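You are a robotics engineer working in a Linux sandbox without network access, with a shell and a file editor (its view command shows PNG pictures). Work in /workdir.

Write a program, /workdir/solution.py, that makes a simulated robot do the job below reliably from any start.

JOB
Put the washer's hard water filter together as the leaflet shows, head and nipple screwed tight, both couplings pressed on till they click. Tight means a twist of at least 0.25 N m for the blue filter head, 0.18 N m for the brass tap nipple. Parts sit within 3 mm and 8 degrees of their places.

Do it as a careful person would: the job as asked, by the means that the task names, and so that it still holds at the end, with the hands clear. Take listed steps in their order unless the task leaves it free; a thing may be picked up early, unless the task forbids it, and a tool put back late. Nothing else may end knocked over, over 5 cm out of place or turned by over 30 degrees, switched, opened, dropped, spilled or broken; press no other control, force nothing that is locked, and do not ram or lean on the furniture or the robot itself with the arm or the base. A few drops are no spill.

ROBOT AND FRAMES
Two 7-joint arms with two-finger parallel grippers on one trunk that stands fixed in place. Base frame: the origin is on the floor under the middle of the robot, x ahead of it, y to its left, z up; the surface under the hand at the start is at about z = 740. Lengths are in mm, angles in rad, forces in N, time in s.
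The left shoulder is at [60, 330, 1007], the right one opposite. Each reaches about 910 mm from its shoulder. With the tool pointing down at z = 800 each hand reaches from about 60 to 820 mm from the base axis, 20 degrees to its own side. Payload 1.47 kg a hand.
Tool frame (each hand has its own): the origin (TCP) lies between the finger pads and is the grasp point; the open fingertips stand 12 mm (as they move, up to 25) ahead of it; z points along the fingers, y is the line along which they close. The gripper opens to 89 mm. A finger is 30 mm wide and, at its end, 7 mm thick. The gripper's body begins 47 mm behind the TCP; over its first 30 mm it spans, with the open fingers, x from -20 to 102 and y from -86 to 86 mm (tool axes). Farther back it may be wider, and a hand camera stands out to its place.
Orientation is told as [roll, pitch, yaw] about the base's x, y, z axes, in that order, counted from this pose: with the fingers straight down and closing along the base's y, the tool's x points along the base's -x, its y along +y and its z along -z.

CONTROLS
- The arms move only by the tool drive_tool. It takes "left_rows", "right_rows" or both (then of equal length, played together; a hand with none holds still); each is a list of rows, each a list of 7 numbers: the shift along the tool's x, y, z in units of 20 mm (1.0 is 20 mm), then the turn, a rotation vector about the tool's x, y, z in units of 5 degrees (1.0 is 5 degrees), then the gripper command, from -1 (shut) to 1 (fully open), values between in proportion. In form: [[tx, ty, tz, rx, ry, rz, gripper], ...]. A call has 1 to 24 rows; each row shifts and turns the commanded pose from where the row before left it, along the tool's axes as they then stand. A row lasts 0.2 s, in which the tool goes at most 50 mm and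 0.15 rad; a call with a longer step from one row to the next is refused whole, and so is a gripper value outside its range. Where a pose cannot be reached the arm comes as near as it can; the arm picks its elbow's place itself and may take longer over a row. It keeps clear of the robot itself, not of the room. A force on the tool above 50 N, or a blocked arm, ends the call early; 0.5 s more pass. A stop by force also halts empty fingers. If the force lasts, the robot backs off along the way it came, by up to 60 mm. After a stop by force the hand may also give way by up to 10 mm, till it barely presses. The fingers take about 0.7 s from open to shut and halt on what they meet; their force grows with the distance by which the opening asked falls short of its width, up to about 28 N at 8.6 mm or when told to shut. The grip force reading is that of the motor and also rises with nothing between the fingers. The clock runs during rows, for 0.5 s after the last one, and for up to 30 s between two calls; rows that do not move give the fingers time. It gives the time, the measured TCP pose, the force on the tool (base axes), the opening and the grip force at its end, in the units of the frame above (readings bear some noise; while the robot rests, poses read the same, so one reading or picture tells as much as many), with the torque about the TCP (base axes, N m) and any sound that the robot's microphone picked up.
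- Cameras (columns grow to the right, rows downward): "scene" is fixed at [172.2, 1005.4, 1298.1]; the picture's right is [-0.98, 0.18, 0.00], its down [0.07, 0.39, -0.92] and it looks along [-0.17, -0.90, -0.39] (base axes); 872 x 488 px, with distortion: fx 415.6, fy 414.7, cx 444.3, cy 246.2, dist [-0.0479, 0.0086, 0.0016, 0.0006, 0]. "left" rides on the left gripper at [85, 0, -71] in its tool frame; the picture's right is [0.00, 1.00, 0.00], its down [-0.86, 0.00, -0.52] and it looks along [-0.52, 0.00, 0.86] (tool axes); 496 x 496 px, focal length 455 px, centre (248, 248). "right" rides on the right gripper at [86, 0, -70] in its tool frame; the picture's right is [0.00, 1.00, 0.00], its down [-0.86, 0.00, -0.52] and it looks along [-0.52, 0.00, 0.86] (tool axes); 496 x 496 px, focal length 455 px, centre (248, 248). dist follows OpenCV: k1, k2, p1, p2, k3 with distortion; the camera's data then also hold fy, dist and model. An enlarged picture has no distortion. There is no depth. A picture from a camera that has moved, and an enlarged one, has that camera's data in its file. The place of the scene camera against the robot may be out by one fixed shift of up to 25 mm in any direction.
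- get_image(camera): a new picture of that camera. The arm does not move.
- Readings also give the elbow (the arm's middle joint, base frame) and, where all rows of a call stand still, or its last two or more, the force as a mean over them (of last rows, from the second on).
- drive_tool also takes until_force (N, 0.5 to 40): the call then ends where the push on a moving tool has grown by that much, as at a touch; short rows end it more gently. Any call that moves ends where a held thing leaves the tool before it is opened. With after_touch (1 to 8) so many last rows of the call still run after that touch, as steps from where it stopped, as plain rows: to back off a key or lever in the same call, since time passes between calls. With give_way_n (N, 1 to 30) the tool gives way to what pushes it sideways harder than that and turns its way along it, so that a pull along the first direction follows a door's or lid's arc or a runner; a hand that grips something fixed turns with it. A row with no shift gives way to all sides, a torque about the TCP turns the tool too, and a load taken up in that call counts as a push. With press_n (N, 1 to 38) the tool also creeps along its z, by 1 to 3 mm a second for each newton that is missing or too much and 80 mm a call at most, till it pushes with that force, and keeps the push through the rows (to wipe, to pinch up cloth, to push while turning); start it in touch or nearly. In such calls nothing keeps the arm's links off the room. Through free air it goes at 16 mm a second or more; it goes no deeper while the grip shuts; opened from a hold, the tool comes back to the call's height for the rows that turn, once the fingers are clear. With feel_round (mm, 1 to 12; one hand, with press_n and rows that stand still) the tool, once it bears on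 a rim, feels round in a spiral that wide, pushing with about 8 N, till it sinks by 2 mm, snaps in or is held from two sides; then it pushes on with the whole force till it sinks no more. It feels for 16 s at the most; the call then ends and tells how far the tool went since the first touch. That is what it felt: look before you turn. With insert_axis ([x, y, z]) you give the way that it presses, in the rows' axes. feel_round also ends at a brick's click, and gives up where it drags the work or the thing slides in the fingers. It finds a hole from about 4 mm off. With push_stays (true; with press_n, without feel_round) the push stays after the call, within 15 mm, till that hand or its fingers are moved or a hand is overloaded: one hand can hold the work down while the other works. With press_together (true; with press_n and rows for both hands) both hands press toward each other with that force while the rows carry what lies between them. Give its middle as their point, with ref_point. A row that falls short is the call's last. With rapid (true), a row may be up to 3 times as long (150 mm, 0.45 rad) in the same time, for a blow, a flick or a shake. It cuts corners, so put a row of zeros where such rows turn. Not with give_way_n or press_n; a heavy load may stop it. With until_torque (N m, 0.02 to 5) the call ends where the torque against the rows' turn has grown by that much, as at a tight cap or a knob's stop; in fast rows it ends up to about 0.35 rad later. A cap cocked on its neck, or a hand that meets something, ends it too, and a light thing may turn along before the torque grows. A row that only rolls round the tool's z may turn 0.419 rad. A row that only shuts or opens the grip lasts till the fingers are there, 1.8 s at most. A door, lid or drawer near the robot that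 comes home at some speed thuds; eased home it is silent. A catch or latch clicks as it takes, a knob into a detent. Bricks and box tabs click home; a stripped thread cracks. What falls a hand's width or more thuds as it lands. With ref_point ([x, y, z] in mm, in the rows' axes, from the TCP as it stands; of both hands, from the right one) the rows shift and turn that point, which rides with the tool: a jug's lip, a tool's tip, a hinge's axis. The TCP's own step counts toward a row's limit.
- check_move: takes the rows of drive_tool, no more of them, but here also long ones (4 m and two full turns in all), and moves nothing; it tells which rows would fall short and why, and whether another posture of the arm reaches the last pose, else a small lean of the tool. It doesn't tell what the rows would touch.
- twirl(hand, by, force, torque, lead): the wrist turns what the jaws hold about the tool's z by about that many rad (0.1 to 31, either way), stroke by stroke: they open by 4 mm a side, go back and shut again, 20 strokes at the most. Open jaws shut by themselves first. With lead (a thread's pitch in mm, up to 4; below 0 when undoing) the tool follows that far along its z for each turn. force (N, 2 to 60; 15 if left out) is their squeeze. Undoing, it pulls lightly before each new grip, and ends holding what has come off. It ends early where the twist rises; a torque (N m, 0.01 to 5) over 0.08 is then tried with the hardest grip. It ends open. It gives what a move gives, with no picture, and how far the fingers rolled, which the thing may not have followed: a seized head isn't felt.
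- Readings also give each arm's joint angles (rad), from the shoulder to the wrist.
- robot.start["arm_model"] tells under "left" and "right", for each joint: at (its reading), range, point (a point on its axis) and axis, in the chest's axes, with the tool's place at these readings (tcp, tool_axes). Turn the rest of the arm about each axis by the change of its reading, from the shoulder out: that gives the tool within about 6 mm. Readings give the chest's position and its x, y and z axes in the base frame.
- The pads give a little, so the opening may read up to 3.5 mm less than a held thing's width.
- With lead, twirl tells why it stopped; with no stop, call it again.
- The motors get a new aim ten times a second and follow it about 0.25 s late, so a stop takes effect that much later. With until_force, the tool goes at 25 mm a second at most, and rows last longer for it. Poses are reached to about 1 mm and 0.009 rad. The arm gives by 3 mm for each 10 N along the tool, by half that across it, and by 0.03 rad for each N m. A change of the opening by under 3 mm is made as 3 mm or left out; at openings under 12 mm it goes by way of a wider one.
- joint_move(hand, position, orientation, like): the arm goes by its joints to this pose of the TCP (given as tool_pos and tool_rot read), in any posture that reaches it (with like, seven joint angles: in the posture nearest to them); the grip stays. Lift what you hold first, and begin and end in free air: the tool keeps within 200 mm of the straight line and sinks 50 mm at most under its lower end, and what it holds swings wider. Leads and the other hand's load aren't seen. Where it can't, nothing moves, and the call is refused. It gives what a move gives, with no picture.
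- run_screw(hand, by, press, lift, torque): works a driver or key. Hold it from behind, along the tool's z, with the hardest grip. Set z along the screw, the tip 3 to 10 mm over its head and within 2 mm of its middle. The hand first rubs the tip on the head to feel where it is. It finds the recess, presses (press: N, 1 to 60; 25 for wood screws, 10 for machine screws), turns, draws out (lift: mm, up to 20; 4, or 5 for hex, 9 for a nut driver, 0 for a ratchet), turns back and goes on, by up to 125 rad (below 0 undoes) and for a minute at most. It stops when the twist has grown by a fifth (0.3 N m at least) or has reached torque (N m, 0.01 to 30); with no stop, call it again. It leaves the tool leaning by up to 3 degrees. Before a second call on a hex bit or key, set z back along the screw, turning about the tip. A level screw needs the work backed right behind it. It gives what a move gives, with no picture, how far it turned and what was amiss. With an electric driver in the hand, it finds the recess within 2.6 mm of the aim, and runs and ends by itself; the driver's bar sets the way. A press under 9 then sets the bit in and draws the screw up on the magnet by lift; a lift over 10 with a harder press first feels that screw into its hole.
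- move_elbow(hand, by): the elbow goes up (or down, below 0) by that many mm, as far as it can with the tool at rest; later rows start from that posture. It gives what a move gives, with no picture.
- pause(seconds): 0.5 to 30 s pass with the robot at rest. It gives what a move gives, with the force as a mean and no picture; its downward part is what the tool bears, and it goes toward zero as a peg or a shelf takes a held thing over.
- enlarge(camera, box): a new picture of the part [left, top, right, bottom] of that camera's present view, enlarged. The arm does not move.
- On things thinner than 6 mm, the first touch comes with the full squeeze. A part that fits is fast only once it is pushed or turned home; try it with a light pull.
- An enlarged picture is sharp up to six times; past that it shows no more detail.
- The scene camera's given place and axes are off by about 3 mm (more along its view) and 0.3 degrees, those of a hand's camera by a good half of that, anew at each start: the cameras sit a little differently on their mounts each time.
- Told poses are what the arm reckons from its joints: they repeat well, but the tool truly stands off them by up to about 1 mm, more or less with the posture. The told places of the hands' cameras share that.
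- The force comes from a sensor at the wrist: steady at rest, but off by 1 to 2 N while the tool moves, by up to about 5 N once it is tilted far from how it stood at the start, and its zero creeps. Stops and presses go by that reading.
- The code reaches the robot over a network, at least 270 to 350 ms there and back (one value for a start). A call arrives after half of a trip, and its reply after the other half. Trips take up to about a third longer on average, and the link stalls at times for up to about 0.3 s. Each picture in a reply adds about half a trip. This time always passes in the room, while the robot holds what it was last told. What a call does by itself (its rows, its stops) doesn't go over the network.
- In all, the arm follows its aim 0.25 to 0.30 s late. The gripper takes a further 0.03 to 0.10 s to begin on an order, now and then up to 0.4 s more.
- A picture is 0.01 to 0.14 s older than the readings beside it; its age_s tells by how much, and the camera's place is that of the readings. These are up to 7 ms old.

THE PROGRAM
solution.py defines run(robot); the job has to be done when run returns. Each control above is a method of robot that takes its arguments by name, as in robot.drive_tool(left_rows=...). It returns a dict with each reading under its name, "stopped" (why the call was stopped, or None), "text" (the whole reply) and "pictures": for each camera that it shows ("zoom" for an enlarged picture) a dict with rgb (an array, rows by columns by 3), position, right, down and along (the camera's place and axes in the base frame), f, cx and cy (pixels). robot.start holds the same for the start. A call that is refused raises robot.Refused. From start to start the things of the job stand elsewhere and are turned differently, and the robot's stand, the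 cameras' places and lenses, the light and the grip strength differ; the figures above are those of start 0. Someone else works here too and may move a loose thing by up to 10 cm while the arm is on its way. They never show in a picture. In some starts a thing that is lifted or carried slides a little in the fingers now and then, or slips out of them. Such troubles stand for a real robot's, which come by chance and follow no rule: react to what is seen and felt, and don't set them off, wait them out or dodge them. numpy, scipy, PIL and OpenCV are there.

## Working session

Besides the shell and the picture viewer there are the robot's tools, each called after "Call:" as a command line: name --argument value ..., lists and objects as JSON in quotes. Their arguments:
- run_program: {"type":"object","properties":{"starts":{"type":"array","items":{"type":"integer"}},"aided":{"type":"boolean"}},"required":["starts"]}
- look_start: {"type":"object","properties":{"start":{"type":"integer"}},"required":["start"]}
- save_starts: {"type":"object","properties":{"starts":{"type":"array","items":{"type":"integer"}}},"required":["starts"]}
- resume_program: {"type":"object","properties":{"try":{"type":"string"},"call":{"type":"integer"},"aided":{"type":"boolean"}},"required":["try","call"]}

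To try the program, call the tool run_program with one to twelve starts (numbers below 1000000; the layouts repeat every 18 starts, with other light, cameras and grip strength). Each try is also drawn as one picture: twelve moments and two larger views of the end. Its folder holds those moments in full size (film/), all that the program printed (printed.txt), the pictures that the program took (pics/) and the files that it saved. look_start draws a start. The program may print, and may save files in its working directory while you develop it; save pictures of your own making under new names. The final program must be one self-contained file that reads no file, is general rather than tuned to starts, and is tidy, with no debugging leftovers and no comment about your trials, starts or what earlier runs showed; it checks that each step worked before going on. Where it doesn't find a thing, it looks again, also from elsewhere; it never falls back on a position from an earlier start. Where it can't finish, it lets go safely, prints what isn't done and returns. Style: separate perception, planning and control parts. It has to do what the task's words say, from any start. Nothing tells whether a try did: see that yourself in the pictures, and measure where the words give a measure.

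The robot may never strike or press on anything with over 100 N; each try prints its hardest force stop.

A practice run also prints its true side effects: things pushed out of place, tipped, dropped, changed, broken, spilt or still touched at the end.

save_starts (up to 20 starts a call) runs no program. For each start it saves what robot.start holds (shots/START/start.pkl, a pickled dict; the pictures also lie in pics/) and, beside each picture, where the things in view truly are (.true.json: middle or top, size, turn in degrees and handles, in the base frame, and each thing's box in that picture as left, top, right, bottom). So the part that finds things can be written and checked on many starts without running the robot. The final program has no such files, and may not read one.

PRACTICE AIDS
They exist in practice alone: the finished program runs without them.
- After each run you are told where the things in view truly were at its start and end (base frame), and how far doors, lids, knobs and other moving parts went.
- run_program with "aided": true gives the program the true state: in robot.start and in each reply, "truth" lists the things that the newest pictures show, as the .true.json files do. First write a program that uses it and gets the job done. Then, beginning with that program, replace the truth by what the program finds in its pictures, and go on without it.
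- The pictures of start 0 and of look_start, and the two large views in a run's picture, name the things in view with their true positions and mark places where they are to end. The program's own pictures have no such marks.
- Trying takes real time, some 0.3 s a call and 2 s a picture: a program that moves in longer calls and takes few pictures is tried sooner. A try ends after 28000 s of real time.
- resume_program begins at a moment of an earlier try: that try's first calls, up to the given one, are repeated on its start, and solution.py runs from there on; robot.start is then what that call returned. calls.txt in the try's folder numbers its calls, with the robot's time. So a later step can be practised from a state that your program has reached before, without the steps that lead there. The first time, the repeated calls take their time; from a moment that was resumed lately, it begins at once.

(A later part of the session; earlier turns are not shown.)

```bash
cd /workdir && sed -n 330,650p src/4_control.py
```

```text
        sightings = []
        for pose in self.mover.planner.opposite_views(hand, top):
            self.mover.travel(hand, pose)
            if not sightings:
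                self.confirm(hand, BOWL)
            view, seen = self.sight_landmark(hand)
            sightings.append((view, seen.middle))
        hand.lens.calibrate(sightings)
        if not hand.lens.calibrated:
            raise Trouble("the views of the bowl do not agree")

    def _nearest_hand(self, point):
        return min(self.hands, key=lambda hand: np.linalg.norm(hand.pose.p - point))

    def peer_in(self, step):
        """Look into a part's hollow from above; tell whether the part shows, and whether it sticks out."""
        self.locate(BOWL)
        mouth = self.world.seat(step.part, step.mouth).pose.p
        hand = self._nearest_hand(mouth)
        self._take_up([hand], mouth, 190, 62 * DEG, heading_of(hand.pose.R[:, 0]))
        try:
            self.sight_landmark(hand)
        except Hidden:
            return True, True
        home, mouth = (self.world.seat(step.part, height) for height in (step.home, step.mouth))
        view = hand.view((home.middle + mouth.pose.p) / 2, (step.mouth - step.home) / 3 + 25)
        rim = mouth.pose.apply(Solid.around(13.0, 0.0, HEADINGS))
        on_rim = step.part is WASHER and paint_share(view, rim, RED) > 0.14
        return on_rim or (shows_ribs if step.part is STRAINER else shows_paint)(view, home), on_rim

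    def inspect(self, step):
        """The part as it sits on its seat, seen from the side; each look is from another side than the last."""
        bowl = self.locate(BOWL)
        seat = self.world.seat(step.part, (step.home + step.mouth) / 2)
        hand = self._nearest_hand(seat.middle)
        self._take_up([hand], (seat.middle + bowl.middle) / 2, 260, 35 * DEG, bowl.heading + next(self.sides))
        if level_distance(self.confirm(hand, BOWL).pose.p, bowl.pose.p) > 6 or step.part is not GREY_COUPLING:
            seat = self.world.seat(step.part, (step.home + step.mouth) / 2)
        shape = step.part.shape
        view = hand.view(seat.middle, (step.mouth - step.home + shape.height) / 3 + shape.radius + 8)
        if step.part is RING:
            return fit_ring(view, self.world.seat(RING, step.home))
        return fit_height(view, seat, step.home - 3, step.mouth + 4)


class Worker:
    """Handles the parts: takes, sets down, seats, screws and presses them."""

    SEARCH = np.array([(0, 0), (-1.1, 0), (1.1, 0), (0, 1.1), (0, -1.1), (2.3, 0), (-2.2, 0), (0, 0)])

    def __init__(self, world, mover, scout):
        self.world, self.mover, self.scout, self.planner = world, mover, scout, mover.planner
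        self.left, self.right = mover.hands

    def _close_in(self, hand, pose, width, part):
        """From the standoff, come in along the fingers and grip."""
        hand.slide(backed_off(pose, STANDOFF - 15))
        barred = hand.feel(pose, 5.0, 5.0) and np.linalg.norm(hand.pose.p - pose.p) > 2
        if barred or not hand.close_on(width):
            self.planner.dead_ends.append((hand, pose))
            raise Trouble(f"the fingers {'met something on their way to' if barred else 'missed'} the {part.name}")

    def take(self, grasp):
        """Make the grasp, after a close look, and lift the thing a little."""
        hand, part = grasp.hand, grasp.load.part
        believed = self.world.things[part]
        hand.open_to(min(hand.asked, grasp.opening))
        self.mover.travel(hand, backed_off(grasp.pose))
        hand.open_to(grasp.opening)
        seen = self.scout.confirm(hand, part)
        swivel = wrap(seen.heading - believed.heading)
        turned = max(abs(swivel), abs(seen.tilt - believed.tilt))
        if np.linalg.norm(seen.middle - believed.middle) > 9 or turned > 10 * DEG:
            raise Replan
        middle = at_height(seen.middle, believed.middle[2])
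        pose = Pose(middle, tilted(swivel)) @ grasp.pose.shifted(-believed.middle)
        if part is BOWL:
            pose = seen.pose @ grasp.load.pose.inverse()
        self._close_in(hand, pose, grasp.width, part)
        if part is RING and seen.raised and self.world.rest is None:
            self.world.rest = seen.middle
        short = hand.pose.inverse().apply(pose.p) * [part is not RING, 0, 1]
        hand.load = replace(grasp.load, pose=grasp.load.pose.shifted(short))
        if part is not BOWL:
            self.world.forget(part)
        hand.slide(hand.aim.shifted(UP * 28), 10.0)

    def set_down(self, hand, goal, leeway=np.inf):
        """Lower the load till it touches, which it may do too soon by the leeway, and let go."""
        pose = goal.pose @ hand.load.pose.inverse()
        self.mover.travel(hand, pose.shifted(UP * 28))
        hand.feel(pose.shifted(-UP * 6), 12.0)
        if hand.pose.p[2] > pose.p[2] + leeway:
            self.world.uneven += [(*post[:2], post[2] + 20, TABLE) for post in self.world.posts_of(goal)]
            raise Trouble(f"the {goal.part.name} met something where it was to stand")
        part, width = hand.load.part, hand.opening
        self.world.things[part] = come_to_rest(goal)
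        hand.let_go(width + (10 if part is RING else 18))
        hand.withdraw()

    def move(self, grasp, goals_for):
        """Take a thing and set it down at the best of the goals."""
        part = grasp.load.part
        leeway = 4.0 if part is BOWL and not self.world.things[BOWL].propped else 15.0
        self.take(grasp)
        if part is not BOWL:
            self.scout.sight_load(grasp.hand)
        self.set_down(grasp.hand, self.planner.landing(grasp.hand, goals_for), leeway)

    def _line_up(self, hand, step):
        """Wait over the seat, measure seat and load, and give the pose that puts one on the other."""
        for _ in range(3):
            poses, costs = self.planner.seatings(hand, step, hand.load, hand.opening)
            costs += [0.3 * np.linalg.norm(turn_between(hand.pose.R, pose.R)) for pose in poses]
            self.mover.travel(hand, cheapest(poses, costs, f"fit the {step.part.name}").shifted(HOVER * UP))
            self.scout.sight_landmark(hand, step.part)
            self.scout.sight_load(hand)
            axis = hand.pose.R @ hand.load.pose.z
            if angle_between(axis, UP) < 8 * DEG:
                axes = turn(np.cross(axis, UP) / np.sinc(angle_between(axis, UP) / np.pi)) @ hand.pose.R
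                return Pose(self.world.seat(step.part, step.mouth).pose.p - axes @ hand.load.pose.p, axes)
        raise Trouble(f"the {step.part.name} does not hang straight")

    @staticmethod
    def _lift_off(hand, unladen, height):
        """Lift the held part off its seat and tell whether it came; if the bowl hangs on, that is set down again."""
        hand.slide(hand.aim.shifted(UP * 7), 3.0)
        if hand.weigh() > unladen + 0.55 * BOWL_WEIGHT:
            hand.feel(hand.aim.shifted(-UP * 14), 99.0)
            return False
        hand.slide(hand.aim.shifted(UP * (height - hand.load_height)), 10.0)
        return True

    @staticmethod
    def _push(step, tries):
        """How hard to lower a part: a push on the rim would tip the washer; a tipped one takes a push to flatten."""
        if step.pitch:
            return TOUCH if tries < 2 else PROD
        return TOUCH if step.part is WASHER else NUDGE

    def _lower_in(self, hand, step):
        """Lower the held part into its seat, trying places round about if it meets the rim."""
        depth = step.mouth - step.lodged
        for tries, offset in enumerate(self.SEARCH - [0.0 if step.clicks else SIGHT_BIAS, 0.0]):
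            mouth = self._line_up(hand, step)
            unladen = hand.weigh()
            if hand.trim(mouth.shifted(mouth.R[:, :2] @ offset + 5 * UP)):
                hand.feel(hand.aim.shifted(-UP * (5 + depth + 2)), 99.0, self._push(step, tries))
            sunk = hand.load_height < step.lodged + 0.5 * depth + 0.2
            if sunk or not self._lift_off(hand, unladen, step.mouth + HOVER):
                return
        raise Trouble(f"the {step.part.name} does not go into its seat")

    def _hook_on(self, hand, step):
        """Hook the ring's far side over the neck, draw it snug so that the held side is clear, and tip that down."""
        mouth = self._line_up(hand, step)
        middle = mouth.apply(hand.load.pose.p)
        far = unit(at_height(middle - mouth.apply(UP * finger_reach(RING.width)), 0.0))
        hook = middle + RING_BORE * far

        def hooked(tilt, out, up):
            return Pose(hook + out * far + up * UP, turn(np.cross(UP, far) * tilt * DEG)) @ mouth.shifted(-hook)

        if not hand.trim(hooked(12, 4.0, 6.0)):
            raise Trouble("the sealing ring met something over the neck")
        hand.feel(hooked(12, 4.0, -3.0), 99.0)
        hand.slide(hooked(12, -SNUG, -3.0), 1.5)
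        hand.follow([hooked(tilt, -SNUG, -3.0 - (12 - tilt) / 7) for tilt in range(11, 1, -1)], until_force=TOUCH)

    def _press_home(self, hand, step):
        """Press the held coupling down and ease off, till it clicks.

        The arm gives, so it aims below the seat; the bowl may slide a little under the push.
        """
        start, clicks = hand.pose, hand.link.clicks
        depth = hand.aim.p[2] - (hand.load_height - step.home + 17)
        for _ in range(3):
            hand.follow(hand.line(hand.aim, Pose(at_height(hand.aim.p, depth), hand.aim.R), 1.2), until_force=PRESS)
            hand.slide(hand.pose)
            if hand.link.clicks > clicks:
                self.world.fast.add(step.part)
                break
        self.world.shift_bowl(hand.pose.p - start.p)

    @staticmethod
    def _leave(hand):
        hand.let_go(hand.opening + 12)
        hand.withdraw()

    def seat(self, hand, step):
        """Put the held part on its seat, press it home if it is a coupling, and let go."""
        if step.part is RING:
            self._hook_on(hand, step)
        else:
            self._lower_in(hand, step)
        if step.clicks:
            self._press_home(hand, step)
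        elif step.drops_in:
            hand.slide(hand.pose.shifted(0.4 * UP))
        self.world.fitted[step.part] = step.lodged if step.pitch else step.home
        self._leave(hand)

    def _take_on_seat(self, grasp):
        hand = grasp.hand
        hand.open_to(grasp.width + 12)
        self.mover.travel(hand, backed_off(grasp.pose))
        unladen = hand.weigh()
        self._close_in(hand, grasp.pose, grasp.width, grasp.load.part)
        hand.load = grasp.load
        return hand, unladen

    def press_again(self, step, seen):
        """Take hold of a coupling on its seat and press it home."""
        hand, _ = self._take_on_seat(self.planner.grasp_on_seat(step, seen))
        self._press_home(hand, step)
        self._leave(hand)

    def take_off(self, step, seen):
        """Lift a part that sits askew off its seat and set it down on the table."""
        hand, unladen = self._take_on_seat(self.planner.grasp_on_seat(step, seen))
        if not self._lift_off(hand, unladen, step.mouth + 40):
            self._leave(hand)
            return
        del self.world.fitted[step.part]
        self.world.fast.discard(step.part)
        self.scout.sight_load(hand)
        self.set_down(hand, self.planner.put_aside(hand))

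    def _reach_down(self, height, opening, along=np.zeros(3)):
        """Lower the fingertips over the filter to this height, pushing down what is in their way."""
        hand, pose = self.planner.fingertips_at(self.world.seat(ROD, height).pose.p, opening, along)
        self.scout.calibrate(hand)
        hand.open_to(opening)
        self.mover.travel(hand, backed_off(pose))
        with suppress(Hidden):
            self.scout.sight_landmark(hand)
        if hand.trim(backed_off(fingers_at(self.world.seat(ROD, height).pose.p, pose.R, opening), 20.0)):
            hand.feel(backed_off(hand.aim, -20.0), 99.0, NUDGE)
        return hand

    def tamp(self, step):
        """Push a part that sticks out of its hollow down to the rim."""
        self._reach_down(step.mouth + 1, 13.0).withdraw()

    def smooth_down(self, step, ring):
        """With a finger on either side of the neck, push a ring that is wedged aslant down to its flange."""
        self._reach_down(step.home + RING.shape.height + 1, 2 * NECK_RADIUS + 3, level(ring.heading)).withdraw()

    def steady_bowl(self):
        """Pinch the base with the left hand."""
        hand = self.left
        pose = self.planner.hold_pose(self.world.things[BOWL].pose)
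        if not np.isfinite(self.planner.rate_landings(hand, [pose], HOLD_OPENING, [BOWL])[0]):
            raise Trouble("no way to hold the base")
        hand.open_to(HOLD_OPENING)
        self.mover.travel(hand, backed_off(pose))
        self._close_in(hand, self.planner.hold_pose(self.scout.confirm(hand, BOWL).pose), 2 * BASE_HALF_WIDTH, BOWL)
        hand.steadying = True

    def free_bowl(self):
        self.left.open_to(HOLD_OPENING)
        self.left.steadying = False
        self.left.withdraw()

    def screw(self, step):
        """With the base held, turn the part down its thread till it is tight."""
        hand, part = self.right, step.part

        def grip_point(height):
            return self.world.seat(part, height + part.tips + finger_reach(part.width)).pose.p

        self.steady_bowl()
        height = self.world.fitted[part]
        hand.open_to(part.width + 12)
        start = self.planner.screwing_grip(hand, grip_point(height))
        self.mover.travel(hand, backed_off(start))
        self.scout.sight_landmark(hand)
        self._close_in(hand, Pose(grip_point(height), start.R), part.width, part)
        for _ in range(6):
            if hand.twirl(step.twist, step.pitch):
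                self.world.fast.add(part)
                break
            height = max(height - step.pitch * 8.0 / (2 * np.pi), step.home)
            hand.slide(Pose(grip_point(height), tool_axes(heading_of(hand.pose.R[:, 0]))))
        self.world.fitted[part] = step.home
        hand.open_to(part.width + 12)
        hand.withdraw()
        self.mover.park(hand)
        self.free_bowl()

    def make_safe(self):
        """After a mishap: get the hands away from things, and put down what they still hold."""
        for hand in (self.right, self.left):
            if hand.load:
                load, slack, hand.load = hand.load, hand.slack, None
                self.world.last_seen[load.part] = hand.pose.p
                if slack:
                    hand.open_to(0)
                if hand.opening > 3:
                    hand.load = load
                elif load.part is BOWL:
                    self.world.forget(BOWL)
            elif hand.pose.p[2] < TABLE + 220:
                hand.open_to(hand.opening + 12)
            hand.steadying = False
            if hand.pose.p[2] < TABLE + 220:
                hand.feel(backed_off(hand.aim, 55), 0.0, 15.0)
        self.unload()

    def unload(self):
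        for hand in (self.right, self.left):
            if hand.load:
                self.scout.locate(BOWL)
                self.set_down(hand, self.planner.put_aside(hand))
```

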